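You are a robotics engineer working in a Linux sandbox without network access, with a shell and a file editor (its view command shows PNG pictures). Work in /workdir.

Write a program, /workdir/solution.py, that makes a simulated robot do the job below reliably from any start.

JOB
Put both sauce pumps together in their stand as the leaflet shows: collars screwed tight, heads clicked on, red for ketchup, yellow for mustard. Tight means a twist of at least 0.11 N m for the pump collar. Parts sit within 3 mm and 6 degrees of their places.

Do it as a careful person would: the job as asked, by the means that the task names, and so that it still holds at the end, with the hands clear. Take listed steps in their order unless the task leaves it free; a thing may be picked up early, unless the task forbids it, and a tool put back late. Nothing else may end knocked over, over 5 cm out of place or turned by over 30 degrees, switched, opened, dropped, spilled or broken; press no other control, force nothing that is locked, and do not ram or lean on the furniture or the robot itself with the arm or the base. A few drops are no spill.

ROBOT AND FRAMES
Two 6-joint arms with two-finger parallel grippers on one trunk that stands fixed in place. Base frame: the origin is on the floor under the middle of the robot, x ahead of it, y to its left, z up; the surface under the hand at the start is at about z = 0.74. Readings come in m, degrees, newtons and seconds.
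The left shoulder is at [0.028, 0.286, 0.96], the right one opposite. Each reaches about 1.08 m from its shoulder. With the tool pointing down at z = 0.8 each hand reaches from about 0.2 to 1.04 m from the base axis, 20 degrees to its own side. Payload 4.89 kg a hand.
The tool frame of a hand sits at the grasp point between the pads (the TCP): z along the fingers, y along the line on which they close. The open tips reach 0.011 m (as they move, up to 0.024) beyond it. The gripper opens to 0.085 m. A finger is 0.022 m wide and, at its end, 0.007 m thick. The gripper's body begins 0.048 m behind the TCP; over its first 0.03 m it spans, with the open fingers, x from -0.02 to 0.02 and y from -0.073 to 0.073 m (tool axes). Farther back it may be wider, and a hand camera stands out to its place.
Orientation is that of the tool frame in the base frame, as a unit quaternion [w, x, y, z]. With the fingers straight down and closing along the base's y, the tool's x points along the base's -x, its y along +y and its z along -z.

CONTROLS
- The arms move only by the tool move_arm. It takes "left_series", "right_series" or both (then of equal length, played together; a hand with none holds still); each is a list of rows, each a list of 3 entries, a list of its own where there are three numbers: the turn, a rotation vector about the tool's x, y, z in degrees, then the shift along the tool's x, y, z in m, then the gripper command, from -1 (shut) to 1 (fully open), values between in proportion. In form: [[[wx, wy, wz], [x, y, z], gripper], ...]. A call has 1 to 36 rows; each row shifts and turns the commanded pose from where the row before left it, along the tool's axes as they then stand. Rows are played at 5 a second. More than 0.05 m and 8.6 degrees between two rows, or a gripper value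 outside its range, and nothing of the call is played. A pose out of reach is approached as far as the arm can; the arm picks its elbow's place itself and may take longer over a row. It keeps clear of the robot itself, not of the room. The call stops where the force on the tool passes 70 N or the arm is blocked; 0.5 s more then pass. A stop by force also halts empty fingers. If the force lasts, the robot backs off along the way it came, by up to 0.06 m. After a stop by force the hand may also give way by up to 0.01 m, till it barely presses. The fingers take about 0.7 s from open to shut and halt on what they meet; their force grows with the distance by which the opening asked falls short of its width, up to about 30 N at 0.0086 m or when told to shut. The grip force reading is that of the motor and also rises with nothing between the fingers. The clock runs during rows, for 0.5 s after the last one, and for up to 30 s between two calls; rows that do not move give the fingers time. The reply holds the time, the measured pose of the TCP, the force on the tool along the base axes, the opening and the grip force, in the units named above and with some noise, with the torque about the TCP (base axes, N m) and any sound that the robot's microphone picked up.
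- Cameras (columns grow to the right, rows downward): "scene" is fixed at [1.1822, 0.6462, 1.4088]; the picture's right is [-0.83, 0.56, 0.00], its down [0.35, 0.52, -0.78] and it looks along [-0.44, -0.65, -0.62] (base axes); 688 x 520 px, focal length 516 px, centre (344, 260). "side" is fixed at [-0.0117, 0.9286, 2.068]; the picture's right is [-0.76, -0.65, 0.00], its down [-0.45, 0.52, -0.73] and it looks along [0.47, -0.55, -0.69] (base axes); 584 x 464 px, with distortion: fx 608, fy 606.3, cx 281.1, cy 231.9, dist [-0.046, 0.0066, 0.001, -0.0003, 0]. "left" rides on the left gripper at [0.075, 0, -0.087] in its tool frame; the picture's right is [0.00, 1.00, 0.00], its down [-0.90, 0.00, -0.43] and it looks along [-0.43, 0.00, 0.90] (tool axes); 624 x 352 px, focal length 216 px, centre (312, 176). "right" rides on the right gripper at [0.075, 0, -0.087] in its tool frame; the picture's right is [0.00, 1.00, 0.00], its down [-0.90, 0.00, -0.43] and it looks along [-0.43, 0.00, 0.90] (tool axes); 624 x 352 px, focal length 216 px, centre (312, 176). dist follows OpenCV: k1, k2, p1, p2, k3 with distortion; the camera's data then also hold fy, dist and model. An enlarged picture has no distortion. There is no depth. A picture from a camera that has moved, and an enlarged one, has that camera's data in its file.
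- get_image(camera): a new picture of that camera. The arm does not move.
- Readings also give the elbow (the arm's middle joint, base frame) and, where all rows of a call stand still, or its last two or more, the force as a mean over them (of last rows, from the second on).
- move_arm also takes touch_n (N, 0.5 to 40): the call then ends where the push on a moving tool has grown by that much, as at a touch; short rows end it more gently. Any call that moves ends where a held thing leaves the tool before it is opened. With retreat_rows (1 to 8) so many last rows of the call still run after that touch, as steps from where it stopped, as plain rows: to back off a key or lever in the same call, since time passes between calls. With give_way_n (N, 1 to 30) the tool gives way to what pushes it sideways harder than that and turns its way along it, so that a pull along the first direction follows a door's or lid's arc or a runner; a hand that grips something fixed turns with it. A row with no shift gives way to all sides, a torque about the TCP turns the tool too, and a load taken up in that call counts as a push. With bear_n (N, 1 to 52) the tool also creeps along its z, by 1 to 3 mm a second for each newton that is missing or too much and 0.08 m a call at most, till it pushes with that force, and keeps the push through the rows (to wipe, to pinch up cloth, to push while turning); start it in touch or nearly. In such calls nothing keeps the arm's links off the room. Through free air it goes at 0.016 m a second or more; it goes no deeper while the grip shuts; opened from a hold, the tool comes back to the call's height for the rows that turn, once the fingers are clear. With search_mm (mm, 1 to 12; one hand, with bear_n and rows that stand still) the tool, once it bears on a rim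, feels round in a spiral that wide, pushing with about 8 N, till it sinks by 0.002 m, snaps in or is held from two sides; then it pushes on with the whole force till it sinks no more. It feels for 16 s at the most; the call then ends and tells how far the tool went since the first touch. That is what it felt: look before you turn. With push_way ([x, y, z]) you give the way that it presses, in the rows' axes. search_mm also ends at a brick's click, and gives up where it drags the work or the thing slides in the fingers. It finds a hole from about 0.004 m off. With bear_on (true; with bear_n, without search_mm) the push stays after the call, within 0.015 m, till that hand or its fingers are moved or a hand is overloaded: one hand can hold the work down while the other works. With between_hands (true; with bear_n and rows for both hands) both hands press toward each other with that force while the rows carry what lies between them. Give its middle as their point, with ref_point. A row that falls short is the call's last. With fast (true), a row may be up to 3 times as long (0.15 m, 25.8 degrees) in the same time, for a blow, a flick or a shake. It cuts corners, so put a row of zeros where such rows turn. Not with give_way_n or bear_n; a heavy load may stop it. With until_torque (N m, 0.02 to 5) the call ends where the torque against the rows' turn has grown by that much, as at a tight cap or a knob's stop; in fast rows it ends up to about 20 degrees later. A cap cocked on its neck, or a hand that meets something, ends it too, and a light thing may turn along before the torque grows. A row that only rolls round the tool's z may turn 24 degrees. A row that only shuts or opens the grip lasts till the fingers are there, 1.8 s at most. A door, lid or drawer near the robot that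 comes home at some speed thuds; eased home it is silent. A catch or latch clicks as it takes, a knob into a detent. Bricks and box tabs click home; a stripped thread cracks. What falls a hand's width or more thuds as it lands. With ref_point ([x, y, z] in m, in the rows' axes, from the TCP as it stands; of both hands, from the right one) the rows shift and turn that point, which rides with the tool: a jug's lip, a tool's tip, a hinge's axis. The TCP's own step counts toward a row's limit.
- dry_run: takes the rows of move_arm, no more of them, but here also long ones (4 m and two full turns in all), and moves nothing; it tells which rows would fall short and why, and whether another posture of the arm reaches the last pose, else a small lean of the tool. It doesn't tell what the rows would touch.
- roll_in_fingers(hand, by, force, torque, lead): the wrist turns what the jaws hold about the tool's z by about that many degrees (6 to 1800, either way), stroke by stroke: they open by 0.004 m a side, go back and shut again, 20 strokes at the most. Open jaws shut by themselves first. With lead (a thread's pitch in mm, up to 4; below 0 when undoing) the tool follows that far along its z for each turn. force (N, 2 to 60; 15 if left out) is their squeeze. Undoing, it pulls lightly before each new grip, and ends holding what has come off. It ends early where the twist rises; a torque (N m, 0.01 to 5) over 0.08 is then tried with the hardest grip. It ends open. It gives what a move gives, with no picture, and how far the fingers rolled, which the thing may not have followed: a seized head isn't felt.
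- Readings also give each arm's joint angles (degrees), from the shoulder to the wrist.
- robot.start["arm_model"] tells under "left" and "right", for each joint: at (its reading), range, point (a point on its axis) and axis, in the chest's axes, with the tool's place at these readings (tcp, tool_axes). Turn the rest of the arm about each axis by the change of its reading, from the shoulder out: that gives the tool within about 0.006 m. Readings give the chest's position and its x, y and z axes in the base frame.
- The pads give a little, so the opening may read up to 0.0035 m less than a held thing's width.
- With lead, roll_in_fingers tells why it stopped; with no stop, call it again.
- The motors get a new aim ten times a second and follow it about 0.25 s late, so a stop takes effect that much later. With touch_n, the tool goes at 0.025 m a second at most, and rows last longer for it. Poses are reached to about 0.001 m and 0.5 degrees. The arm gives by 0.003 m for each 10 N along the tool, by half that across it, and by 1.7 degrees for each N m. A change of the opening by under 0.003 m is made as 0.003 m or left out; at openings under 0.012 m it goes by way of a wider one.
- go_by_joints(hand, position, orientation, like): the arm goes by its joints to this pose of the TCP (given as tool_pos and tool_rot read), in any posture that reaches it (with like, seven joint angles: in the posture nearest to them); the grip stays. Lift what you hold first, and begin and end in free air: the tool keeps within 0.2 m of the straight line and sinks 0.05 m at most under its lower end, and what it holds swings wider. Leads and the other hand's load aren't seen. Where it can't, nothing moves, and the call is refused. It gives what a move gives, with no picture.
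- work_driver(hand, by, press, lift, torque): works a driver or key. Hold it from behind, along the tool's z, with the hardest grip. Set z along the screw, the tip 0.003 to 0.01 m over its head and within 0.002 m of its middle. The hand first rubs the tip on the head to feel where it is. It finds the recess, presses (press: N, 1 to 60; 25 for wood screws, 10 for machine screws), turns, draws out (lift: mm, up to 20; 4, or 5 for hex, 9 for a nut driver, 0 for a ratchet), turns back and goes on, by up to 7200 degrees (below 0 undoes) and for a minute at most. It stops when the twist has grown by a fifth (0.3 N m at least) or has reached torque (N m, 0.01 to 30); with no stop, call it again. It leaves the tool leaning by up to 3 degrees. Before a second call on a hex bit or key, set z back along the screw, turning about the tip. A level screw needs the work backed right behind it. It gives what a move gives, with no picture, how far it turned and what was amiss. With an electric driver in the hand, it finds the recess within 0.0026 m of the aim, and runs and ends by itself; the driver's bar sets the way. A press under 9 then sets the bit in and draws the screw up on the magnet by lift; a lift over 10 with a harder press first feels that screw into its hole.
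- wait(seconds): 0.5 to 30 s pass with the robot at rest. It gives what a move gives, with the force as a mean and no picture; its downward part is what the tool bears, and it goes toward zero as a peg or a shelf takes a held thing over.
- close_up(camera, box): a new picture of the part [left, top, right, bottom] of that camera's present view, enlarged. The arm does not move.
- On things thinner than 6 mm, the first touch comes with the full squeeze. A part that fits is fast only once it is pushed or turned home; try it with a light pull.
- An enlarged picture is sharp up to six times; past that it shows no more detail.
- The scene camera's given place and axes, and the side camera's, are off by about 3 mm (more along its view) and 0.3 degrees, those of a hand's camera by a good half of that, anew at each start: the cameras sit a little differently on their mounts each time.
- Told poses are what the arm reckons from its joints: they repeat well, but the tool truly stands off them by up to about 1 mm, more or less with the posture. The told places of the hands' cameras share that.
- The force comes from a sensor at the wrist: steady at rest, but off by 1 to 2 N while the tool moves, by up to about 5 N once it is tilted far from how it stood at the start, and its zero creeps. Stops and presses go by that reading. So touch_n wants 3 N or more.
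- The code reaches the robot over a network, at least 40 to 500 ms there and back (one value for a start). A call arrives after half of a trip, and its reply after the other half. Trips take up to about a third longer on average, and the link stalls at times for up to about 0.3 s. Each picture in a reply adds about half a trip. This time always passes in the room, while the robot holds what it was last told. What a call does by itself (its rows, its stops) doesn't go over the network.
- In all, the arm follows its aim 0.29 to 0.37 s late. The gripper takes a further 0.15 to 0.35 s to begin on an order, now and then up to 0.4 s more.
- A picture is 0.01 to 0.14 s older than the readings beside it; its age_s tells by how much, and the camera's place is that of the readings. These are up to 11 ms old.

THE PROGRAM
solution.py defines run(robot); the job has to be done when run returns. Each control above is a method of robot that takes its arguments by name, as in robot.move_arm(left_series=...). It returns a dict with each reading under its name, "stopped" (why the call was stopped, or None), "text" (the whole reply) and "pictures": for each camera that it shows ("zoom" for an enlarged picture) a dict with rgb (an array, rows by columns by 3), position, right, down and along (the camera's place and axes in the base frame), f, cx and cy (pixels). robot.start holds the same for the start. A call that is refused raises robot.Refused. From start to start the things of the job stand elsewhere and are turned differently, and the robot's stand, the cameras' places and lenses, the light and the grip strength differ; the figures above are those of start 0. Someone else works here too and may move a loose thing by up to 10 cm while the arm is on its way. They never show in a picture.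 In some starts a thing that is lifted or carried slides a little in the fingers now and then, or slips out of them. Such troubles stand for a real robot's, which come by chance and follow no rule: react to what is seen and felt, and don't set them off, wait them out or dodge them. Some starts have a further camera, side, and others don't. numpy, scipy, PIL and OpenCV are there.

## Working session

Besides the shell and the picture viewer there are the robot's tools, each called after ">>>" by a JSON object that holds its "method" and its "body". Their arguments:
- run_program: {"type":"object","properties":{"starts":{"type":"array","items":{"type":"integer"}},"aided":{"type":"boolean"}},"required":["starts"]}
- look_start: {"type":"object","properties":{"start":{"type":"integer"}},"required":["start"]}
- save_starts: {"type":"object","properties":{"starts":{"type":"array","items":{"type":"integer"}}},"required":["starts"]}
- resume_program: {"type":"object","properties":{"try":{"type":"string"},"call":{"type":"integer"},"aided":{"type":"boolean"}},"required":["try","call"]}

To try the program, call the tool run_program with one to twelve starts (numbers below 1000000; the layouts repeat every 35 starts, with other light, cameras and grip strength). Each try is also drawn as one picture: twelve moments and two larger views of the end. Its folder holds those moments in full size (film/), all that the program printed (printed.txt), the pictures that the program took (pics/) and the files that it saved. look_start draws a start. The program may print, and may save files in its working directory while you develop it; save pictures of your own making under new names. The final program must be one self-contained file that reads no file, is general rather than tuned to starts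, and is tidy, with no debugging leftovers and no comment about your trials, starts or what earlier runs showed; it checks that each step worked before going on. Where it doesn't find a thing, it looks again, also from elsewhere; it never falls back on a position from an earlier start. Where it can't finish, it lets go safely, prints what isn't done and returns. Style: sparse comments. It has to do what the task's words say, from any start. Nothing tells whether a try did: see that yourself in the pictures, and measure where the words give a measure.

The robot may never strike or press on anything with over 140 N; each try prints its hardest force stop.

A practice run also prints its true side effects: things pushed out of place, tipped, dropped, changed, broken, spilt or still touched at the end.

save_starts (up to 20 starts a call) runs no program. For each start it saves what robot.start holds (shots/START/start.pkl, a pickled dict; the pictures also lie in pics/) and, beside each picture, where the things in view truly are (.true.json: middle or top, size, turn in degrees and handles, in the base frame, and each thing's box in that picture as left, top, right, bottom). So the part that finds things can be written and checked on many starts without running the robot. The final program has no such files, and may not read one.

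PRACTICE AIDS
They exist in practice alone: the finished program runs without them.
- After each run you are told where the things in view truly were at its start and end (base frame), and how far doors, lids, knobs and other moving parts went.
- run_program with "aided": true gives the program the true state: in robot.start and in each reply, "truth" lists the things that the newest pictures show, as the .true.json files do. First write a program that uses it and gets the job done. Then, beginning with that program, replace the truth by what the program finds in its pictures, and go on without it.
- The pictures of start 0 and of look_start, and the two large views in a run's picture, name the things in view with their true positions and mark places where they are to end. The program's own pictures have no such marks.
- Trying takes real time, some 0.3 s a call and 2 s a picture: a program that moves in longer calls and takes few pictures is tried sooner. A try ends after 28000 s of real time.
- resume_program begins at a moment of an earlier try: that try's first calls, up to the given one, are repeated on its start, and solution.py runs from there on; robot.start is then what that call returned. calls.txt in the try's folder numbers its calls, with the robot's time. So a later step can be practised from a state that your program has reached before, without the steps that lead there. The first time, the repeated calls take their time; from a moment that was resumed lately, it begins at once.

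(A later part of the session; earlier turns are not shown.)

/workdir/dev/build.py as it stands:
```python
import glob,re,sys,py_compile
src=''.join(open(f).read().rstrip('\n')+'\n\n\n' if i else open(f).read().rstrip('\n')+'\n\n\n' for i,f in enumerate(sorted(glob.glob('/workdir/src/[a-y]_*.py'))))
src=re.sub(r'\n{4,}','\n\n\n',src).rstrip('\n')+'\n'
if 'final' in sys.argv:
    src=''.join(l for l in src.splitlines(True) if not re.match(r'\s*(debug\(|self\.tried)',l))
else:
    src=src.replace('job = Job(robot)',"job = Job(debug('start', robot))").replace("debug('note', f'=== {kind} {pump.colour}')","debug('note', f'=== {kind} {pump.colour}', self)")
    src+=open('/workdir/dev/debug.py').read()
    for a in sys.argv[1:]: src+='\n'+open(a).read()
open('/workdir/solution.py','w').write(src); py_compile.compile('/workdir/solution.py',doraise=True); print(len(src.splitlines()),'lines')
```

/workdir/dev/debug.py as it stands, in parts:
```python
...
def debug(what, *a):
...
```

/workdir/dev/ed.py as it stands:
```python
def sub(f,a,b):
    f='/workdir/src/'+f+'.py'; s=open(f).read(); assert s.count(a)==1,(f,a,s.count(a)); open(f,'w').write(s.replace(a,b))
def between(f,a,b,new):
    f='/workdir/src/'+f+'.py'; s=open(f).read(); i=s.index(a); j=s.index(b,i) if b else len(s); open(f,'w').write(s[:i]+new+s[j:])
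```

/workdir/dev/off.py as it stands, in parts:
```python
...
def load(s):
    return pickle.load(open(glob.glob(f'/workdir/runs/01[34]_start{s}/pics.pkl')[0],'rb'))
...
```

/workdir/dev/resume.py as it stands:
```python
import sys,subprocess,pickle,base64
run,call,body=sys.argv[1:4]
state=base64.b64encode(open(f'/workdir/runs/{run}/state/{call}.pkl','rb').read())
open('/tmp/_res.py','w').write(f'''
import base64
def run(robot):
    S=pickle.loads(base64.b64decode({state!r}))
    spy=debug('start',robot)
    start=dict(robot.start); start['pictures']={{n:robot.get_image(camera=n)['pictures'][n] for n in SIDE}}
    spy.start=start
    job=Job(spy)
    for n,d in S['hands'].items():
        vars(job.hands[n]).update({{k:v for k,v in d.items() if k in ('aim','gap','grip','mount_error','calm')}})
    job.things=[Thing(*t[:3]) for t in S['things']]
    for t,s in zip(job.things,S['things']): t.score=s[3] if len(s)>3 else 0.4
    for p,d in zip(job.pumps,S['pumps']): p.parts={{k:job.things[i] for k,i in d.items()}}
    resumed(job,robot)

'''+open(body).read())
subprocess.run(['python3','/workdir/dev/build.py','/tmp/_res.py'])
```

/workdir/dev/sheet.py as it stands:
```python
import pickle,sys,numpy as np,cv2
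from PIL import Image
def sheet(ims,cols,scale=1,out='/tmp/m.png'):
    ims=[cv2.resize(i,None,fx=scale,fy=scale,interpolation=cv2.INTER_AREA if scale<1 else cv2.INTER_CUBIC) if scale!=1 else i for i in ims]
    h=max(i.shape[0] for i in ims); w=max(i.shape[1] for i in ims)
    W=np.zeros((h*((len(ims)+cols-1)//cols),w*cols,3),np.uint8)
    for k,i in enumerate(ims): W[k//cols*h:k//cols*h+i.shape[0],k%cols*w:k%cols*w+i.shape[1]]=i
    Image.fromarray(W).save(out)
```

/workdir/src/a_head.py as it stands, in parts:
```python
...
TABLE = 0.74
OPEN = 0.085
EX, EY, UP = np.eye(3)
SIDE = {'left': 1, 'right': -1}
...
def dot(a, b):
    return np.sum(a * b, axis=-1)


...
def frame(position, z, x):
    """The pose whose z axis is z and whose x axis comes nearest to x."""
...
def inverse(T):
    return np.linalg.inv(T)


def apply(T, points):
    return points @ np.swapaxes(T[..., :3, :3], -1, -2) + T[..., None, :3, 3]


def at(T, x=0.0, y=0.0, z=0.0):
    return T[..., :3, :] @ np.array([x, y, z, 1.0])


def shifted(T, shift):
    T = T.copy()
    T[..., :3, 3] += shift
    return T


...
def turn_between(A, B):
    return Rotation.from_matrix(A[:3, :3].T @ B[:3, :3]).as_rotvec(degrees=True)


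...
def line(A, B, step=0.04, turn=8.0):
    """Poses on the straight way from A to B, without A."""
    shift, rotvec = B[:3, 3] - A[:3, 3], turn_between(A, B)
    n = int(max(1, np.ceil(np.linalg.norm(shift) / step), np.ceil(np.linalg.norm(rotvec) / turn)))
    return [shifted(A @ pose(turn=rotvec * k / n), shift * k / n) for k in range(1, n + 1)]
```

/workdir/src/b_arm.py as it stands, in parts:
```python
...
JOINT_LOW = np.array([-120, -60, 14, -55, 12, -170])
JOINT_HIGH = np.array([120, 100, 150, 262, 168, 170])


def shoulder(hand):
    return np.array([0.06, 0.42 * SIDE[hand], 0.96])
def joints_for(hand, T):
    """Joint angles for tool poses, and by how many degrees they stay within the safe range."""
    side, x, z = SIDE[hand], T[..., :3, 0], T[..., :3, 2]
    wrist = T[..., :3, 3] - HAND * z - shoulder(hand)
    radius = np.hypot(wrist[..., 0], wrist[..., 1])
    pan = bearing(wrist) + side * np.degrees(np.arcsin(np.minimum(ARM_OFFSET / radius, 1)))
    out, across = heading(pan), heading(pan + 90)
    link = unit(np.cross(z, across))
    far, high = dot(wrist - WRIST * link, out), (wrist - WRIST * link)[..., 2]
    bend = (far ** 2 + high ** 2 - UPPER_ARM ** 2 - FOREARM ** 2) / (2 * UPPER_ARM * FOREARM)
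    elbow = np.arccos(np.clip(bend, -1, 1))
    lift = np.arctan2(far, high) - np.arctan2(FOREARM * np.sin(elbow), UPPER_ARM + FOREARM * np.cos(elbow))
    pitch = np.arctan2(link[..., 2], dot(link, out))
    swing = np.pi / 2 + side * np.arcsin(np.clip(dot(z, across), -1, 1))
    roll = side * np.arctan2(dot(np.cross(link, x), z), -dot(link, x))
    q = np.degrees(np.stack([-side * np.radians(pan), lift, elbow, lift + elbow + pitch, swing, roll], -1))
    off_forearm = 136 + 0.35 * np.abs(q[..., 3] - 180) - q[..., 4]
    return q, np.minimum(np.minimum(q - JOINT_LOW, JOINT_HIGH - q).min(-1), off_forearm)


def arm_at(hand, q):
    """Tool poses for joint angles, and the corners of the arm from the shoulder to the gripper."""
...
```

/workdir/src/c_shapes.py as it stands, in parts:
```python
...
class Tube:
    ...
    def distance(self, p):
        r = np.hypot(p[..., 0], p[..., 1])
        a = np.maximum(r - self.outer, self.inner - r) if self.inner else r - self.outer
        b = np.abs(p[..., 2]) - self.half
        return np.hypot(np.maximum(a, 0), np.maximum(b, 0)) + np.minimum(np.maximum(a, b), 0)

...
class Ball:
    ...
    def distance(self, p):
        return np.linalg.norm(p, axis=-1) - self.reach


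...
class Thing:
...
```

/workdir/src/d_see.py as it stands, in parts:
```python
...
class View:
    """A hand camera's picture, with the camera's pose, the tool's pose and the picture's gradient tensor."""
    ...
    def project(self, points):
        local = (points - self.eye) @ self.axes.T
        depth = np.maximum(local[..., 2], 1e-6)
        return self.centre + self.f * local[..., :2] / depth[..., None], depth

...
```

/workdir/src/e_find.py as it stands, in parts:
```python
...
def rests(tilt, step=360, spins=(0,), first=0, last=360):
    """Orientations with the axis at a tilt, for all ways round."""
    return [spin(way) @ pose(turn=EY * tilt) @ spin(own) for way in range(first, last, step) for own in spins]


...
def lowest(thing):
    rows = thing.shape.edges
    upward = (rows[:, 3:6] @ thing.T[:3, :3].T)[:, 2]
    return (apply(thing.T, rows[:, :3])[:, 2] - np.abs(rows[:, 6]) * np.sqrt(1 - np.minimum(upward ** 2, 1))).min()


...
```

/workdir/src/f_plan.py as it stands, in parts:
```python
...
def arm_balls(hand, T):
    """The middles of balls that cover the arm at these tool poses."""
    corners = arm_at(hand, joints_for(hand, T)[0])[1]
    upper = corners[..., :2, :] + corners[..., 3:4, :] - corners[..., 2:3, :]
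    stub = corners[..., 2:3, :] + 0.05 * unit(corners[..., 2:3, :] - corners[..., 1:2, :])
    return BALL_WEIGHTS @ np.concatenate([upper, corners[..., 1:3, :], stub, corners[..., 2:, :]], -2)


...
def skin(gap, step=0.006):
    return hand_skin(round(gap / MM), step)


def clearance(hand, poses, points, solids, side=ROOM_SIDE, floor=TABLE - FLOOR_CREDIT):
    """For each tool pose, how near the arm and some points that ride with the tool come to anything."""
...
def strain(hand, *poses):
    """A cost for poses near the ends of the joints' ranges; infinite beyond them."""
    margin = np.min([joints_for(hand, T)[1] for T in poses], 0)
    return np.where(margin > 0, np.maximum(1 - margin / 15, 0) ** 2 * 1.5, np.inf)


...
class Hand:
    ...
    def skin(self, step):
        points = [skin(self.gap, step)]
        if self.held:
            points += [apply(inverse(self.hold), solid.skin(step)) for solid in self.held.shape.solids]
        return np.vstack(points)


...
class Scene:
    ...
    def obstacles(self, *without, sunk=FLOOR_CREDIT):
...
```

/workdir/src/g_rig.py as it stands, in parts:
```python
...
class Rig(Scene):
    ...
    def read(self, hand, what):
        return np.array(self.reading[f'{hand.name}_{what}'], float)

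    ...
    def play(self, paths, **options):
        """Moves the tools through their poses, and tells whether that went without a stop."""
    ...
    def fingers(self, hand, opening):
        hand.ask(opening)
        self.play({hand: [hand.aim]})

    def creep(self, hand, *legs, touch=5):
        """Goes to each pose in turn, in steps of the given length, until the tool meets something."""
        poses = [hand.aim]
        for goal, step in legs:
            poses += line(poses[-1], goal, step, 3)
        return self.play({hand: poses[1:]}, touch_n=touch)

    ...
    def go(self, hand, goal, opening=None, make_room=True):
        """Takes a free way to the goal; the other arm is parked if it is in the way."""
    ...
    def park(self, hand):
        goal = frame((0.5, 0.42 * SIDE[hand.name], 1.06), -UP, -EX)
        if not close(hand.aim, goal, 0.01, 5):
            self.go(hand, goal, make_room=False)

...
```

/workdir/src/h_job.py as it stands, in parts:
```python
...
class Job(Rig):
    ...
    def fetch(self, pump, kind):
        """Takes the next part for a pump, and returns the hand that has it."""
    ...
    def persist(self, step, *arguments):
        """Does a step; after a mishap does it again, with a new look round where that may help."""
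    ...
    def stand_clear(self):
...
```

```bash
cd /workdir; export OMP_NUM_THREADS=1 OPENBLAS_NUM_THREADS=1
cat > /tmp/bdrop.py <<'EOF'
def drop(job, pump, kind, tilt):
    hand = job.fetch(pump, kind); part = hand.held
    s = SIDE[hand.name]; best = None
    solids = job.obstacles()
    for xy in [(x, s * y) for x in (0.52, 0.6, 0.95, 1.02) for y in (0.1, 0.25, 0.4, 0.55)]:
        if distance(np.array([[*xy, 0.76]]), job.obstacles(sunk=0), 0.2)[0] < 0.075: continue
        P = []
        for T in rests(tilt, 20, range(0, 360, 15)):
            t = Thing(kind, T); P.append(shifted(T, np.r_[xy, TABLE] - t.middle * (1, 1, 0) - UP * lowest(t)) @ hand.hold)
        P = np.array(P); P = P[np.abs(P[:, 2, 1]) < 0.3]
        for h in np.arange(0.003, 0.07, 0.008):
            Q = shifted(P, UP * h); ok = np.isfinite(strain(hand.name, Q, shifted(Q, UP * 0.05)))
            if ok.any():
                Q = Q[ok]; c = clearance(hand.name, Q, skin(OPEN, 0.012), solids)
                if c.max() > 0.012:
                    if best is None or h < best[0]: best = h, Q[np.argmax(c)]
                    break
    debug('note', f'DROP from {best[0]} at {at(best[1])}')
    job.go(hand, shifted(best[1], UP * 0.05)); job.creep(hand, (best[1], 0.005))
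    hand.held = None; job.things.remove(part); job.fingers(hand, min(hand.width + 0.04, OPEN)); job.robot.wait(seconds=1)
    job.play({hand: line(hand.aim, shifted(hand.aim, UP * 0.1), 0.01)}); job.fingers(hand, OPEN)
    job.persist(job.look_round)
EOF
cat /tmp/bdrop.py > /tmp/b2.py; cat >> /tmp/b2.py <<'EOF'
def resumed(job, robot):
    with suppress(Trouble):
        for pump in job.pumps:
            drop(job, pump, 'cover', 120)
            job.persist(job.put_on, pump, 'cover')
    job.stand_clear()
EOF
grep -A1 "=== cover red" runs/024_start2/log.txt; python3 dev/resume.py 024_start2 79 /tmp/b2.py
```

```text
  === cover red
   call 60 cpu 20Traceback (most recent call last):
  File "/workdir/dev/resume.py", line 3, in <module>
    state=base64.b64encode(open(f'/workdir/runs/{run}/state/{call}.pkl','rb').read())
                           ~~~~^^^^^^^^^^^^^^^^^^^^^^^^^^^^^^^^^^^^^^^^^^^^^^
FileNotFoundError: [Errno 2] No such file or directory: '/workdir/runs/024_start2/state/79.pkl'
```

```bash
cd /workdir; python3 dev/resume.py 024_start2 60 /tmp/b2.py
```

```text
2106 lines
```

>>> {"method": "resume_program", "body": {"try": "024_start2", "call": 60, "aided": true}}

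```text
start 2: the program crashed; ended at 123 s after 9 calls; force stops 0; side effects: ketchup lid is still touched; picture: runs/027_start2/film.png
truly, at the start (base frame, m): sauce pump stand middle [0.741, 0.009, 0.765], turned -98.0 degrees; sauce jar middle [0.874, 0.393, 0.79], turned -67.0 degrees; steel jar cover middle [0.88, 0.225, 0.759], turned -90.0 degrees; pump barrel middle [0.762, 0.328, 0.801], turned -105.0 degrees; valve ball middle [0.676, 0.173, 0.756], turned -146.0 degrees; pump spring middle [0.919, 0.298, 0.773], turned 158.0 degrees; pump plunger middle [0.767, 0.177, 0.787], turned -16.0 degrees; sauce jar middle [0.885, -0.416, 0.79], turned 161.0 degrees; steel jar cover middle [0.88, -0.225, 0.759], turned -90.0 degrees; pump barrel middle [0.699, -0.17, 0.801], turned 152.0 degrees; valve ball middle [0.846, -0.174, 0.756], turned 123.0 degrees; pump spring middle [0.751, -0.245, 0.773], turned 104.0 degrees; pump plunger middle [0.74, -0.292, 0.787], turned -54.0 degrees; pump collar middle [0.722, 0.254, 0.756], turned 8.0 degrees; red pump head middle [0.681, 0.374, 0.759], turned -43.0 degrees; pump collar middle [0.648, -0.244, 0.754], turned -21.0 degrees
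truly, at the end (base frame, m): sauce pump stand middle [0.741, 0.009, 0.765], turned -98.0 degrees; sauce jar middle [0.749, 0.069, 0.79], turned -172.0 degrees; steel jar cover middle [0.88, 0.225, 0.81], turned -90.0 degrees; pump barrel middle [0.762, 0.328, 0.801], turned -105.0 degrees; valve ball middle [0.676, 0.173, 0.756], turned -146.0 degrees; pump spring middle [0.919, 0.298, 0.773], turned 158.0 degrees; pump plunger middle [0.767, 0.177, 0.787], turned -16.0 degrees; sauce jar middle [0.732, -0.05, 0.79], turned -28.0 degrees; steel jar cover middle [0.88, -0.225, 0.759], turned -90.0 degrees; pump barrel middle [0.699, -0.17, 0.801], turned 152.0 degrees; valve ball middle [0.846, -0.174, 0.756], turned 123.0 degrees; pump spring middle [0.751, -0.245, 0.773], turned 104.0 degrees; pump plunger middle [0.74, -0.292, 0.787], turned -54.0 degrees; pump collar middle [0.722, 0.254, 0.756], turned 8.0 degrees; red pump head middle [0.681, 0.374, 0.759], turned -43.0 degrees; pump collar middle [0.648, -0.244, 0.754], turned -21.0 degrees
Traceback (most recent call last):
  File "solution.py", line 2077, in run
    resumed(job,robot)
    ~~~~~~~^^^^^^^^^^^
  File "solution.py", line 2104, in resumed
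    drop(job, pump, 'cover', 120)
    ~~~~^^^^^^^^^^^^^^^^^^^^^^^^^
  File "solution.py", line 2096, in drop
    debug('note', f'DROP from {best[0]} at {at(best[1])}')
                               ~~~~^^^
TypeError: 'NoneType' object is not subscriptable
```

```bash
cd /workdir; cut -c1-200 runs/027_start2/log.txt | grep -v -E "twin|landmark"; cat runs/027_start2/printed.txt | tail
```

```text
    grasp left cover at [ 880.   225.9  757.1] tilt 1 lean 1/0 low 11.5 open 59
    #1 inspect cover s0.68 seen 0.59 judged 0.54 moved [ 0.7  0.4 -0.1] 0.7d tilt 0.4 TRUE err [ 0.8  1.2 -2. ] tilt 0
  shut 41.5 for 43.0
  File "solution.py", line 2077, in run
    resumed(job,robot)
    ~~~~~~~^^^^^^^^^^^
  File "solution.py", line 2104, in resumed
    drop(job, pump, 'cover', 120)
    ~~~~^^^^^^^^^^^^^^^^^^^^^^^^^
  File "solution.py", line 2096, in drop
    debug('note', f'DROP from {best[0]} at {at(best[1])}')
                               ~~~~^^^
TypeError: 'NoneType' object is not subscriptable
```

```bash
cd /workdir; sed -i 's/np.arange(0.003, 0.07, 0.008)/np.arange(0.003, 0.17, 0.008)/' /tmp/bdrop.py /tmp/b2.py; sed -i "s/'cover', 120/'cover', 112/" /tmp/b2.py; python3 dev/resume.py 024_start2 60 /tmp/b2.py
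```

```text
2106 lines
```

>>> {"method": "resume_program", "body": {"try": "024_start2", "call": 60, "aided": true}}

```text
start 2: the program ran to its end; ended at 151 s after 18 calls; force stops 0; side effects: none; picture: runs/028_start2/film.png
truly, at the start (base frame, m): sauce pump stand middle [0.741, 0.009, 0.765], turned -98.0 degrees; sauce jar middle [0.874, 0.393, 0.79], turned -67.0 degrees; steel jar cover middle [0.88, 0.225, 0.759], turned -90.0 degrees; pump barrel middle [0.762, 0.328, 0.801], turned -105.0 degrees; valve ball middle [0.676, 0.173, 0.756], turned -146.0 degrees; pump spring middle [0.919, 0.298, 0.773], turned 158.0 degrees; pump plunger middle [0.767, 0.177, 0.787], turned -16.0 degrees; sauce jar middle [0.885, -0.416, 0.79], turned 161.0 degrees; steel jar cover middle [0.88, -0.225, 0.759], turned -90.0 degrees; pump barrel middle [0.699, -0.17, 0.801], turned 152.0 degrees; valve ball middle [0.846, -0.174, 0.756], turned 123.0 degrees; pump spring middle [0.751, -0.245, 0.773], turned 104.0 degrees; pump plunger middle [0.74, -0.292, 0.787], turned -54.0 degrees; pump collar middle [0.722, 0.254, 0.756], turned 8.0 degrees; red pump head middle [0.681, 0.374, 0.759], turned -43.0 degrees; pump collar middle [0.648, -0.244, 0.754], turned -21.0 degrees
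truly, at the end (base frame, m): sauce pump stand middle [0.741, 0.009, 0.765], turned -98.0 degrees; sauce jar middle [0.749, 0.069, 0.79], turned -172.0 degrees; steel jar cover middle [0.874, 0.225, 0.759], turned -92.0 degrees; pump barrel middle [0.762, 0.328, 0.801], turned -105.0 degrees; valve ball middle [0.676, 0.173, 0.756], turned -146.0 degrees; pump spring middle [0.919, 0.298, 0.773], turned 158.0 degrees; pump plunger middle [0.767, 0.177, 0.787], turned -16.0 degrees; sauce jar middle [0.732, -0.05, 0.79], turned -28.0 degrees; steel jar cover middle [0.88, -0.225, 0.759], turned -90.0 degrees; pump barrel middle [0.699, -0.17, 0.801], turned 152.0 degrees; valve ball middle [0.846, -0.174, 0.756], turned 123.0 degrees; pump spring middle [0.751, -0.245, 0.773], turned 104.0 degrees; pump plunger middle [0.74, -0.292, 0.787], turned -54.0 degrees; pump collar middle [0.722, 0.254, 0.756], turned 8.0 degrees; red pump head middle [0.681, 0.374, 0.759], turned -43.0 degrees; pump collar middle [0.648, -0.244, 0.754], turned -21.0 degrees
```

```bash
cd /workdir; cut -c1-200 runs/028_start2/log.txt | grep -v -E "twin|landmark"; cat runs/028_start2/printed.txt | tail
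```

```text
    grasp left cover at [ 880.   225.9  757.1] tilt 1 lean 1/0 low 11.5 open 59
    #1 inspect cover s0.67 seen 0.59 judged 0.53 moved [ 0.6  0.5 -0.2] 0.7d tilt 0.4 TRUE err [ 0.7  1.3 -2.1] tilt 0
  shut 41.3 for 43.0
  DROP from 0.123 at [ 0.5  0.1  0.9]
    [8 t129.9] left at [ 528.   121.8  955.6] F [-7.6 -5.7 -5.8] gap 41.3 {}  ["left hand out of reach, approached as far as the arm can: row 19 (row 19: the arm would meet the robot's body; short by 
    [9 t130.8] left at [ 528.   121.9  955.5] F [-7.3 -5.7 -5.9] gap 41.3 {}  ["left hand out of reach, approached as far as the arm can: row 1 (row 1: the arm would meet the robot's body; short by 0.
    [10 t131.7] left at [ 528.   121.9  955.6] F [-7.5 -5.4 -6.1] gap 41.3 {}  ["left hand out of reach, approached as far as the arm can: row 1 (row 1: the arm would meet the robot's body; short by 0
  set down cover at [ 874.1  226.4  780.6] tilt 0
    [12 t140.9] left at [ 873.8  226.2  781.1] F [ 1.  -0.3  0.1] gap 41.3 {'touch_n': 4} stopped in row 17 (left hand): the force on the tool changed by as muc []
```

```bash
cd /workdir; export OMP_NUM_THREADS=1 OPENBLAS_NUM_THREADS=1; grep "out of reach" runs/028_start2/log.txt | head -1 | cut -c1-900; grep -l "robot's body" runs/*/log.txt; ls runs/028_start2 runs/028_start2/film | head -30; sed -n 7,9p runs/028_start2/calls.txt
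```

```text
    [8 t129.9] left at [ 528.   121.8  955.6] F [-7.6 -5.7 -5.8] gap 41.3 {}  ["left hand out of reach, approached as far as the arm can: row 19 (row 19: the arm would meet the robot's body; short by 0.004 m and 2.0 degrees)"]
runs/022_start0/log.txt
runs/022_start3/log.txt
runs/028_start2/log.txt
runs/028_start2:
calls.txt
film
film.png
fits
log.txt
ov
pics
printed.txt
solution.py

runs/028_start2/film:
00_108s.png
01_114s.png
02_114s.png
03_120s.png
04_120s.png
05_130s.png
06_130s.png
07_141s.png
08_141s.png
09_151s.png
10_151s.png
11_151s.png
7 8.7 s close_up
8 10.6 s move_arm
9 10.7 s close_up
```

View /workdir/runs/028_start2/film.png

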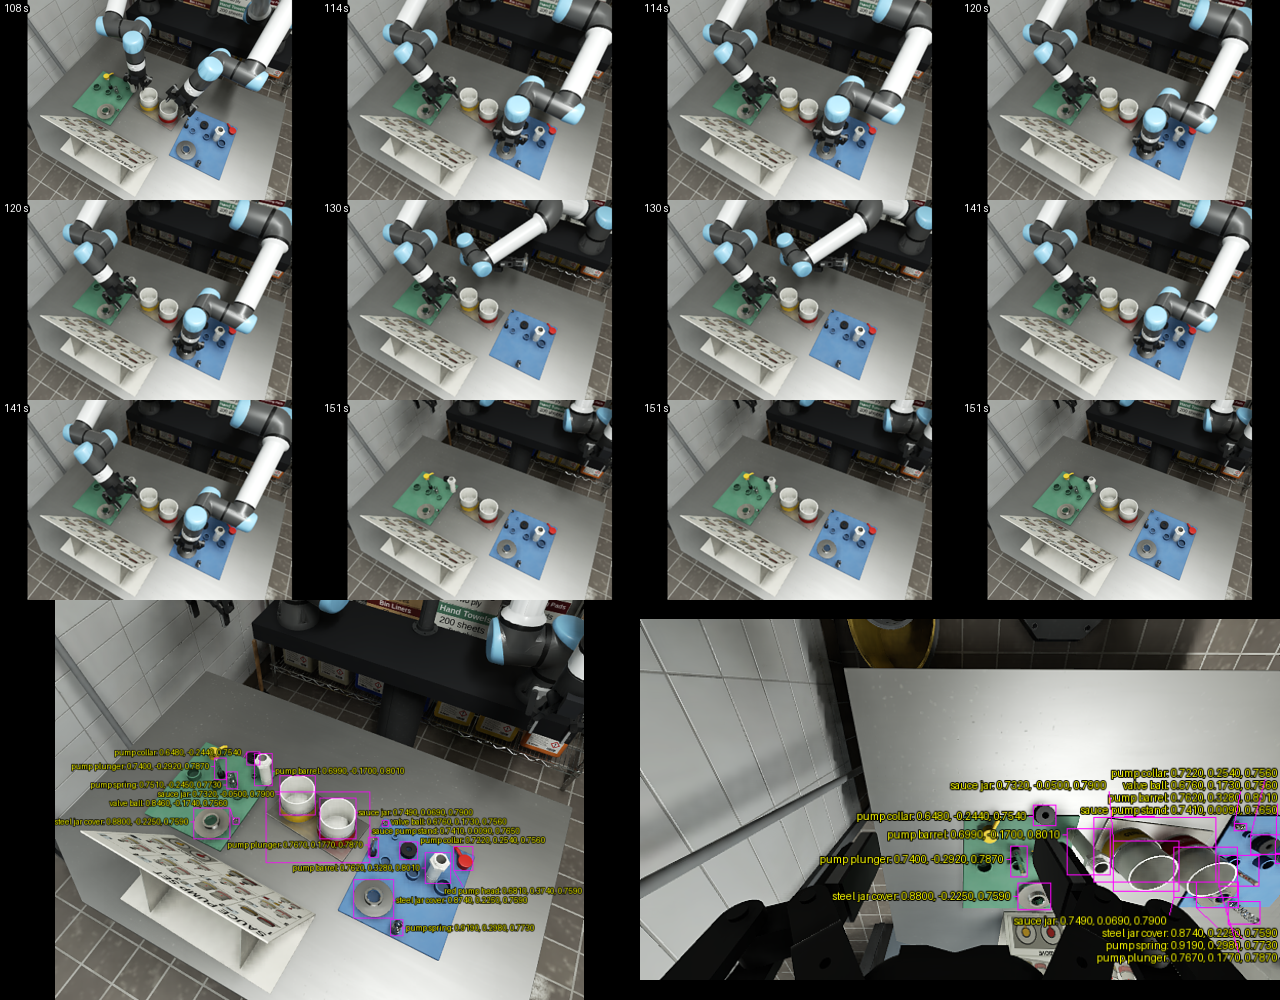

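```bash
cd /workdir; cat > /tmp/b3.py <<'EOF'
def resumed(job, robot):
    import json
    job.park(job.hands['right']); h = job.hands['left']
    job.go(h, frame((0.62, 0.3, 1.08), -UP, -EX))
    rng = np.random.default_rng(0); out = []
    q = rng.uniform(JOINT_LOW, JOINT_HIGH, (400000, 6)); T = arm_at('left', q)[0]; p = T[:, :3, 3]
    qq, m = joints_for('left', T)
    ok = (m > 0) & (np.abs(qq - q).max(1) < 0.1) & (p[:, 0] > 0.45) & (p[:, 0] < 1.05) & (p[:, 1] > -0.1) & (p[:, 1] < 0.6) & (p[:, 2] > 0.76) & (p[:, 2] < 1.2)
    ok &= arm_balls('left', T)[..., 2].min(1) > 0.8
    first = joints_for('left', h.aim)[0]
    for k in np.flatnonzero(ok)[:700]:
        Q = first + np.outer(np.linspace(0, 1, 25)[1:], q[k] - first)
        P = [h.aim, *arm_at('left', Q)[0]]
        rows = [[turn_between(A, B).round(4).tolist(), (inverse(A) @ B)[:3, 3].round(6).tolist(), 1.0] for A, B in zip(P, P[1:])]
        try: text = robot.dry_run(left_series=rows)['text']
        except robot.Refused as e: text = 'REFUSED ' + str(e)
        out.append((Q.tolist(), text))
    json.dump(out, open('dry.json', 'w'))
EOF
python3 dev/resume.py 024_start2 60 /tmp/b3.py
```

```text
2096 lines
```

>>> {"method": "resume_program", "body": {"try": "024_start2", "call": 60}}

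```text
start 2: the program ran to its end; ended at 155 s after 704 calls; force stops 0; side effects: none; picture: runs/029_start2/film.png
truly, at the start (base frame, m): sauce pump stand middle [0.741, 0.009, 0.765], turned -98.0 degrees; sauce jar middle [0.874, 0.393, 0.79], turned -67.0 degrees; steel jar cover middle [0.88, 0.225, 0.759], turned -90.0 degrees; pump barrel middle [0.762, 0.328, 0.801], turned -105.0 degrees; valve ball middle [0.676, 0.173, 0.756], turned -146.0 degrees; pump spring middle [0.919, 0.298, 0.773], turned 158.0 degrees; pump plunger middle [0.767, 0.177, 0.787], turned -16.0 degrees; sauce jar middle [0.885, -0.416, 0.79], turned 161.0 degrees; steel jar cover middle [0.88, -0.225, 0.759], turned -90.0 degrees; pump barrel middle [0.699, -0.17, 0.801], turned 152.0 degrees; valve ball middle [0.846, -0.174, 0.756], turned 123.0 degrees; pump spring middle [0.751, -0.245, 0.773], turned 104.0 degrees; pump plunger middle [0.74, -0.292, 0.787], turned -54.0 degrees; pump collar middle [0.722, 0.254, 0.756], turned 8.0 degrees; red pump head middle [0.681, 0.374, 0.759], turned -43.0 degrees; pump collar middle [0.648, -0.244, 0.754], turned -21.0 degrees
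truly, at the end (base frame, m): sauce pump stand middle [0.741, 0.009, 0.765], turned -98.0 degrees; sauce jar middle [0.749, 0.069, 0.79], turned -172.0 degrees; steel jar cover middle [0.88, 0.225, 0.759], turned -90.0 degrees; pump barrel middle [0.762, 0.328, 0.801], turned -105.0 degrees; valve ball middle [0.676, 0.173, 0.756], turned -146.0 degrees; pump spring middle [0.919, 0.298, 0.773], turned 158.0 degrees; pump plunger middle [0.767, 0.177, 0.787], turned -16.0 degrees; sauce jar middle [0.732, -0.05, 0.79], turned -28.0 degrees; steel jar cover middle [0.88, -0.225, 0.759], turned -90.0 degrees; pump barrel middle [0.699, -0.17, 0.801], turned 152.0 degrees; valve ball middle [0.846, -0.174, 0.756], turned 123.0 degrees; pump spring middle [0.751, -0.245, 0.773], turned 104.0 degrees; pump plunger middle [0.74, -0.292, 0.787], turned -54.0 degrees; pump collar middle [0.722, 0.254, 0.756], turned 8.0 degrees; red pump head middle [0.681, 0.374, 0.759], turned -43.0 degrees; pump collar middle [0.648, -0.244, 0.754], turned -21.0 degrees
```

```bash
cd /workdir; python3 - <<'EOF'
import json,collections,re
D=json.load(open('/workdir/runs/029_start2/dry.json'))
c=collections.Counter(re.sub(r'[\d.]+','#',t)[:200] for q,t in D)
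for t,n in c.most_common(8): print(n,t)
EOF
```

```text
653 every row is in reach
7 left hand would fall short: row #, #, # (row #: the arm would meet the robot's body; short by # m and # degrees; no clear posture reaches the last pose from here; it does with the tool turned by [-#, 
6 left hand would fall short: row #, #, #, #, # (row #: the arm would meet the robot's body; short by # m and # degrees; no clear posture reaches the last pose from here; it does with the tool turned by
5 left hand would fall short: row #, #, #, # (row #: the arm would meet the robot's body; short by # m and # degrees; no clear posture reaches the last pose from here; it does with the tool turned by [-
4 left hand would fall short: row #, #, #, #, #, # (row #: the arm would meet the robot's body; short by # m and # degrees; no clear posture reaches the last pose from here; it does with the tool turned
3 left hand would fall short: row #, #, #, #, #, #, # (row #: the arm would meet the robot's body; short by # m and # degrees; no clear posture reaches the last pose from here; it does with the tool tur
2 left hand would fall short: row #, #, #, #, #, # (row #: the arm would meet the robot's body; short by # m and # degrees; another posture of the arm reaches the last pose)
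2 left hand would fall short: row #, #, #, # (row #: the arm would meet the robot's body; short by # m and # degrees; no clear posture reaches the last pose from here; it does with the tool turned by [#
```

```bash
cd /workdir; export OMP_NUM_THREADS=1 OPENBLAS_NUM_THREADS=1; cat > /tmp/d1.py <<'EOF'
exec(open('/workdir/dev/off.py').read())
import re
D=json.load(open('/workdir/runs/029_start2/dry.json'))
good=[];bad=[]
for Q,t in D:
    Q=np.array(Q); m=re.search(r'short: row (\d+)',t)
    if m: k=int(m[1])-1; bad.append((Q[k],Q[-1],t)); good+=list(Q[:max(k-1,0)])
    else: good+=list(Q)
good=np.array(good); B=np.array([b[0] for b in bad]); print(len(B))
pts=skin(OPEN,0.015)
def gap(q):
    T,c=arm_at('left',q); p=apply(T,pts)
    a,b=c[...,1,None,:],c[...,2,None,:]; s=np.clip(dot(p-a,b-a)/dot(b-a,b-a),0,1)[...,None]
    return np.linalg.norm(p-a-s*(b-a),axis=-1).min(-1)
def cam(q):
    T,c=arm_at('left',q); p=at(T,0.085,0,-0.104)
    a,b=c[...,1,:],c[...,2,:]; s=np.clip(dot(p-a,b-a)/dot(b-a,b-a),0,1)[...,None]
    return np.linalg.norm(p-a-s*(b-a),axis=-1)
gb=gap(B); gg=gap(good[::2])
for b,g,c in sorted(zip(B.round(),gb,cam(B)),key=lambda x:x[0][3])[::2]: print(b,round(g*1000),round(c*1000),(at(arm_at('left',b)[0])).round(2))
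print(np.percentile(gg,[0,0.1,0.5,1,2,5])*1000, np.percentile(cam(good),[0,0.1,0.5,1,2,5])*1000)
EOF
python3 /tmp/d1.py
```

```text
47
[ 16.  77.  33. -34.  97. -36.] 36 81 [0.57 0.17 1.06]
[ -2.  64.  46. -22. 110. 125.] 37 172 [0.58 0.39 1.09]
[  4.  50.  49. -16. 114. -64.] 5 34 [0.53 0.35 1.17]
[-16.  54.  75. -12. 122.  25.] 29 90 [0.49 0.54 1.06]
[ 31.  45.  52. -11. 135.  15.] 21 51 [0.5  0.2  1.17]
[ 18.  68.  54.  -7. 141. -31.] 8 21 [0.6  0.3  0.93]
[ 32.  49.  41.  -5. 127. -63.] 23 56 [0.5  0.16 1.16]
[ 20.  47.  68.  -4. 133. -56.] 21 51 [0.51 0.29 1.08]
[-17.  63.  68.  -4. 128.  27.] 42 80 [0.5  0.57 0.96]
[  -8.   49.   86.   -0.  119. -101.] 29 115 [0.44 0.46 1.04]
[ 35.  66.  30.  -0. 126. -80.] 24 86 [0.53 0.1  1.01]
[ -4.  46.  54.   2. 134. -82.] 26 92 [0.56 0.49 1.11]
[  6.  37.  59.   4. 139.  34.] 42 72 [0.55 0.42 1.16]
[ 34.  30.  74.  11. 146. -77.] 39 85 [0.47 0.22 1.14]
[  39.   46.   59.   12.  133. -113.] 48 141 [0.47 0.13 1.06]
[ 26.  26.  82.  15. 138.  46.] 48 103 [0.43 0.29 1.13]
[  1.  32.  65.  20. 144. -94.] 46 110 [0.56 0.47 1.14]
[  44.   55.   22.   23.  142. -101.] 51 120 [ 0.58 -0.    1.12]
[  -3.   52.   28.   27.  146. -101.] 50 119 [0.73 0.52 1.13]
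[ 28.  20.  96.  62. 153.  72.] 46 161 [0.51 0.27 1.04]
[ 25.   0. 110.  75. 156.  28.] 51 100 [0.45 0.33 1.11]
[ 36.  24.  81.  83. 151.  60.] 51 152 [0.59 0.13 1.1 ]
[ -1.  49.  40. 103. 148.  38.] 53 130 [0.9  0.51 1.15]
[ 48.  66.  59. 260. 141.  19.] 51 118 [ 0.6  -0.1   1.09]
[ 3.27 12.81 31.28 44.08 56.45 74.37] [ 21.44  33.95  60.41  72.06  88.57 115.51]
```

```bash
cd /workdir; export OMP_NUM_THREADS=1 OPENBLAS_NUM_THREADS=1; cat > /tmp/e7.py <<'EOF'
exec(open('/workdir/dev/ed.py').read())
sub('b_arm',"off_forearm = 136 + 0.35 * np.abs(q[..., 3] - 180) - q[..., 4]","off_forearm = np.interp(q[..., 3], *SWING_LIMIT) - q[..., 4]")
sub('b_arm',"170, 170])\n" if False else "JOINT_HIGH = np.array([120, 100, 150, 262, 168, 170])\n","JOINT_HIGH = np.array([120, 100, 150, 262, 168, 170])\n# How far the hand can swing before it meets the forearm, by the angle of the first wrist joint.\nSWING_LIMIT = (-55, 0, 35, 110, 150, 180, 215, 262), (62, 112, 142, 144, 146, 136, 146, 135)\n")
EOF
python3 /tmp/e7.py; cat >> /tmp/d1.py <<'EOF'
mb=joints_for('left',arm_at('left',B)[0])[1]; print('bad allowed',B[mb>0].round(),'good rejected',np.mean(joints_for('left',arm_at('left',good)[0])[1]<0))
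EOF
python3 /tmp/d1.py | tail -3; cat dev/twrench.py | tail -20; time python3 dev/twrench.py 2>&1 | tail -40 | cut -c1-150
```

```text
[ 48.  66.  59. 260. 141.  19.] 51 118 [ 0.6  -0.1   1.09]
[ 3.27 12.81 31.28 44.08 56.45 74.37] [ 21.44  33.95  60.41  72.06  88.57 115.51]
bad allowed [] good rejected 0.016919451326364132
        st.T=frame((*t['centre'][:2],TABLE),UP,heading(t['yaw']))
    hands={h:Hand(h,frame((0.6,0.35*SIDE[h],1.05),-UP,-EX)) for h in SIDE}
    sc=Scene(hands); sc.things=F; stand=[t for t in F if t.kind=='stand'][0]
    sc.pumps=[Pump(c) for c in WELLS]
    for p in sc.pumps: p.parts['stand']=stand
    for kind in list(SEATS)[:-1]:
        for p,t in zip(sc.pumps,[t for t in F if t.kind==kind]): t.T=p.seat(kind); p.parts[kind]=t
    return sc
def one(s):
    sc=scene(s); m=f'{s:2d}'
    for p in sc.pumps:
        t0=time.time()
        try:
            h,T,st=sc.wrench(p); c=arm_at(h.name,joints_for(h.name,T)[0])[1]
            m+=f' | {h.name[0]} way {bearing(T[:3,2]):4.0f} slant {angle(T[:3,2],-UP):.0f} z2 {c[2,2]:.3f} stroke {len(st)*8-8:3d} lean {angle(st[0][:3,2],-UP):2.0f} {time.time()-t0:.1f}s'
        except Trouble as e: m+=f' | NONE {time.time()-t0:.1f}s'
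    return m
if __name__=='__main__':
    with Pool(2) as p:
        for m in p.imap(one,[int(a) for a in sys.argv[1:]] or range(35)): print(m)
 0 | l way -110 slant 79 z2 0.984 stroke 240 lean  0 0.2s | r way  110 slant 79 z2 0.991 stroke 240 lean  0 0.1s
 1 | l way -120 slant 79 z2 0.991 stroke 240 lean  0 0.1s | r way  100 slant 79 z2 0.984 stroke 240 lean  0 0.1s
 2 | l way -110 slant 79 z2 0.989 stroke 240 lean  0 0.1s | r way  110 slant 79 z2 0.988 stroke 240 lean  0 0.1s
 3 | r way    0 slant 72 z2 0.837 stroke 240 lean  0 0.2s | l way    0 slant 72 z2 0.837 stroke 240 lean  0 0.5s
 4 | l way -110 slant 79 z2 0.987 stroke 240 lean  0 0.1s | r way  110 slant 79 z2 0.988 stroke 240 lean  0 0.1s
 5 | l way -110 slant 79 z2 0.989 stroke 240 lean  0 0.2s | r way  110 slant 79 z2 0.987 stroke 240 lean  0 0.2s
 6 | l way -110 slant 79 z2 0.988 stroke 240 lean  0 0.2s | r way  110 slant 79 z2 0.988 stroke 240 lean  0 0.2s
 7 | r way    0 slant 72 z2 0.837 stroke 240 lean  0 0.2s | r way  110 slant 79 z2 0.983 stroke 240 lean  0 0.1s
 8 | l way -110 slant 79 z2 0.990 stroke 240 lean  0 0.1s | r way  110 slant 79 z2 0.984 stroke 240 lean  0 0.1s
 9 | l way -110 slant 79 z2 0.988 stroke 240 lean  0 0.1s | r way  110 slant 79 z2 0.987 stroke 240 lean  0 0.2s
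10 | l way -110 slant 79 z2 0.989 stroke 240 lean  0 0.1s | r way  110 slant 79 z2 0.987 stroke 240 lean  0 0.1s
11 | l way -110 slant 79 z2 0.987 stroke 240 lean  0 0.1s | r way  110 slant 79 z2 0.989 stroke 240 lean  0 0.1s
12 | r way    0 slant 72 z2 0.837 stroke 240 lean  0 0.3s | r way    0 slant 72 z2 0.836 stroke 240 lean  0 0.5s
13 | r way  100 slant 79 z2 0.984 stroke 240 lean  0 0.1s | l way -120 slant 79 z2 0.991 stroke 240 lean  0 0.1s
14 | r way    0 slant 72 z2 0.839 stroke 240 lean  0 0.6s | r way  110 slant 79 z2 0.978 stroke 240 lean  0 0.1s
15 | r way    0 slant 72 z2 0.838 stroke 240 lean  0 0.5s | r way   70 slant 72 z2 0.848 stroke 240 lean  0 0.2s
16 | l way -110 slant 79 z2 0.989 stroke 240 lean  0 0.1s | r way  110 slant 79 z2 0.987 stroke 240 lean  0 0.1s
17 | l way -110 slant 79 z2 0.977 stroke 240 lean  0 0.2s | l way    0 slant 72 z2 0.838 stroke 240 lean  0 0.6s
18 | l way -110 slant 79 z2 0.988 stroke 240 lean  0 0.1s | r way  110 slant 79 z2 0.988 stroke 240 lean  0 0.1s
19 | l way -110 slant 79 z2 0.989 stroke 240 lean  0 0.1s | r way  110 slant 79 z2 0.987 stroke 240 lean  0 0.1s
20 | l way -110 slant 79 z2 0.988 stroke 240 lean  0 0.1s | r way  110 slant 79 z2 0.988 stroke 240 lean  0 0.1s
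21 | l way -110 slant 79 z2 0.991 stroke 240 lean  0 0.2s | r way  110 slant 79 z2 0.983 stroke 240 lean  0 0.2s
22 | r way  110 slant 79 z2 0.988 stroke 240 lean  0 0.1s | l way -110 slant 79 z2 0.988 stroke 240 lean  0 0.1s
23 | l way -110 slant 79 z2 0.991 stroke 240 lean  0 0.2s | r way  110 slant 79 z2 0.983 stroke 240 lean  0 0.2s
24 | l way -100 slant 79 z2 0.988 stroke 240 lean  0 0.1s | r way  120 slant 79 z2 0.988 stroke 240 lean  0 0.1s
25 | l way -110 slant 79 z2 0.987 stroke 240 lean  0 0.1s | r way  110 slant 79 z2 0.990 stroke 240 lean  0 0.1s
26 | l way -110 slant 79 z2 0.977 stroke 240 lean  0 0.2s | l way  -10 slant 72 z2 0.837 stroke 240 lean  0 0.4s
27 | l way -100 slant 79 z2 0.982 stroke 240 lean  0 0.2s | l way -110 slant 79 z2 0.989 stroke 240 lean  0 0.2s
28 | l way -100 slant 79 z2 0.986 stroke 240 lean  0 0.2s | r way  120 slant 79 z2 0.991 stroke 240 lean  0 0.2s
29 | r way  110 slant 79 z2 0.984 stroke 240 lean  0 0.2s | l way  -70 slant 72 z2 0.847 stroke 240 lean  0 0.4s
30 | r way   70 slant 72 z2 0.852 stroke 144 lean 12 0.9s | r way   30 slant 72 z2 0.835 stroke 240 lean  0 0.6s
31 | l way -110 slant 79 z2 0.989 stroke 240 lean  0 0.1s | r way  110 slant 79 z2 0.987 stroke 240 lean  0 0.1s
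32 | l way -110 slant 79 z2 0.988 stroke 240 lean  0 0.1s | r way  110 slant 79 z2 0.988 stroke 240 lean  0 0.2s
33 | r way    0 slant 72 z2 0.838 stroke 240 lean  0 0.5s | r way   70 slant 72 z2 0.847 stroke 240 lean  0 0.2s
34 | l way -110 slant 79 z2 0.973 stroke 240 lean  0 0.2s | l way  -10 slant 72 z2 0.837 stroke 240 lean  0 0.6s
real	0m8.531s
user	0m14.773s
sys	0m0.764s
```

```bash
cd /workdir; python3 dev/resume.py 024_start2 60 /tmp/b2.py
```

```text
2108 lines
```

>>> {"method": "resume_program", "body": {"try": "024_start2", "call": 60, "aided": true}}

```text
start 2: the program ran to its end; ended at 246 s after 88 calls; force stops 0; side effects: none; picture: runs/030_start2/film.png
truly, at the start (base frame, m): sauce pump stand middle [0.741, 0.009, 0.765], turned -98.0 degrees; sauce jar middle [0.874, 0.393, 0.79], turned -67.0 degrees; steel jar cover middle [0.88, 0.225, 0.759], turned -90.0 degrees; pump barrel middle [0.762, 0.328, 0.801], turned -105.0 degrees; valve ball middle [0.676, 0.173, 0.756], turned -146.0 degrees; pump spring middle [0.919, 0.298, 0.773], turned 158.0 degrees; pump plunger middle [0.767, 0.177, 0.787], turned -16.0 degrees; sauce jar middle [0.885, -0.416, 0.79], turned 161.0 degrees; steel jar cover middle [0.88, -0.225, 0.759], turned -90.0 degrees; pump barrel middle [0.699, -0.17, 0.801], turned 152.0 degrees; valve ball middle [0.846, -0.174, 0.756], turned 123.0 degrees; pump spring middle [0.751, -0.245, 0.773], turned 104.0 degrees; pump plunger middle [0.74, -0.292, 0.787], turned -54.0 degrees; pump collar middle [0.722, 0.254, 0.756], turned 8.0 degrees; red pump head middle [0.681, 0.374, 0.759], turned -43.0 degrees; pump collar middle [0.648, -0.244, 0.754], turned -21.0 degrees
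truly, at the end (base frame, m): sauce pump stand middle [0.741, 0.009, 0.765], turned -98.0 degrees; sauce jar middle [0.749, 0.069, 0.79], turned -172.0 degrees; steel jar cover middle [0.439, 0.157, 0.751], turned -100.0 degrees; pump barrel middle [0.762, 0.328, 0.801], turned -105.0 degrees; valve ball middle [0.676, 0.173, 0.756], turned -146.0 degrees; pump spring middle [0.919, 0.298, 0.773], turned 158.0 degrees; pump plunger middle [0.767, 0.177, 0.787], turned -16.0 degrees; sauce jar middle [0.732, -0.05, 0.79], turned -28.0 degrees; steel jar cover middle [0.749, 0.069, 0.838], turned 15.0 degrees; pump barrel middle [0.699, -0.17, 0.801], turned 152.0 degrees; valve ball middle [0.846, -0.174, 0.756], turned 123.0 degrees; pump spring middle [0.751, -0.245, 0.773], turned 104.0 degrees; pump plunger middle [0.74, -0.292, 0.787], turned -54.0 degrees; pump collar middle [0.722, 0.254, 0.756], turned 8.0 degrees; red pump head middle [0.681, 0.374, 0.759], turned -43.0 degrees; pump collar middle [0.648, -0.244, 0.754], turned -21.0 degrees
```

```bash
cd /workdir; cut -c1-200 runs/030_start2/log.txt | grep -v -E "twin|landmark" | sed -e 's/survey left.*leafle/survey/'; cat runs/030_start2/printed.txt | tail -3
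```

```text
    grasp left cover at [ 880.   225.9  757.1] tilt 1 lean 1/0 low 11.5 open 59
    #1 inspect cover s0.66 seen 0.59 judged 0.53 moved [ 0.7  0.4 -0.1] 0.7d tilt 0.3 TRUE err [ 0.7  1.3 -2.1] tilt 0
  shut 41.5 for 43.0
  DROP from 0.123 at [ 0.5  0.1  0.9]
    [11 t138.5] left at [ 524.3  120.6  897.1] F [-4.1 -3.8  3.5] gap 82.8 {}  ['heard: thud']
  #2 survey 0.48; cover 0.53; head 0.67; head 0.46; barrel 0.48; barrel 0.38; collar 0.44; collar 0.40 t21; plunge 0.42; plunge 0.38; spring 0.29; spring 0
  #3 survey 0.48; cover 0.53; head 0.67; head 0.46; barrel 0.48; barrel 0.38; collar 0.44; collar 0.40 t21; plunge 0.42; plunge 0.38; spring 0.29; spring 0
    #6 part cover s0.21 seen 1.09 moved [ 2.3 -1.6 -7.2] 3.2d tilt 3.2 TRUE err [-129.1  294.4   71.8] tilt 0
    grasp right cover at [ 878.6 -225.4  757.9] tilt 0 lean 0/0 low 11.5 open 59
    #7 inspect cover s0.56 seen 0.59 judged 0.45 moved [ 0.7 -0.4 -0.2] 0.1d tilt 0.2 TRUE err [-0.6 -0.8 -1.3] tilt 0
  shut 42.7 for 43.0
    #10 part cover s0.57 seen 0.86 moved [-0.1 -0.3 -0.3] 1.1d tilt 1.0 TRUE err [-0.3 -0.8  0.4] tilt 0
  lowered: short -0.1 of depth 6.0, drop 0.0
    #13 part cover s0.50 seen 1.17 moved [ 0.4  0.2 -1.6] 0.3d tilt 0.4 TRUE err [ 0.  -0.6 -1.7] tilt 0
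  seated: off [ 0.7 -0.3 -1.7] tilt 0.4 yaw 113.0
```

```bash
cd /workdir; export OMP_NUM_THREADS=1 OPENBLAS_NUM_THREADS=1; cat > /tmp/o1.py <<'EOF'
exec(open('/workdir/dev/off.py').read())
ims=[]
for s in (0,2,3,30):
    fs=glob.glob(f'/workdir/shots/{s}/start.pkl'); S=pickle.load(open(fs[0],'rb')); p=S['pictures']['scene']
    v=View(p,np.zeros(3),OPEN)
    xs=np.arange(0.1,1.5,0.004); ys=np.arange(0.95,-0.95,-0.004)
    P=np.stack(np.meshgrid(xs,ys)+(np.full((len(ys),len(xs)),TABLE),),-1) if False else np.dstack([*np.meshgrid(xs,ys),np.full((len(ys),len(xs)),TABLE)])
    im=cv2.remap(v.rgb,*np.float32(v.project(P)[0]).transpose(2,0,1),cv2.INTER_LINEAR).astype(np.uint8).copy()
    for x in (0.32,0.44,1.12): cv2.line(im,(int((x-0.1)/0.004),0),(int((x-0.1)/0.004),999),(255,0,255))
    for y in (0.64,-0.64): cv2.line(im,(0,int((0.95-y)/0.004)),(999,int((0.95-y)/0.004)),(255,0,255))
    ims.append(im)
Image.fromarray(np.hstack(ims)).save('/tmp/m.png')
EOF
python3 /tmp/o1.py
```

```text
(no output)
```

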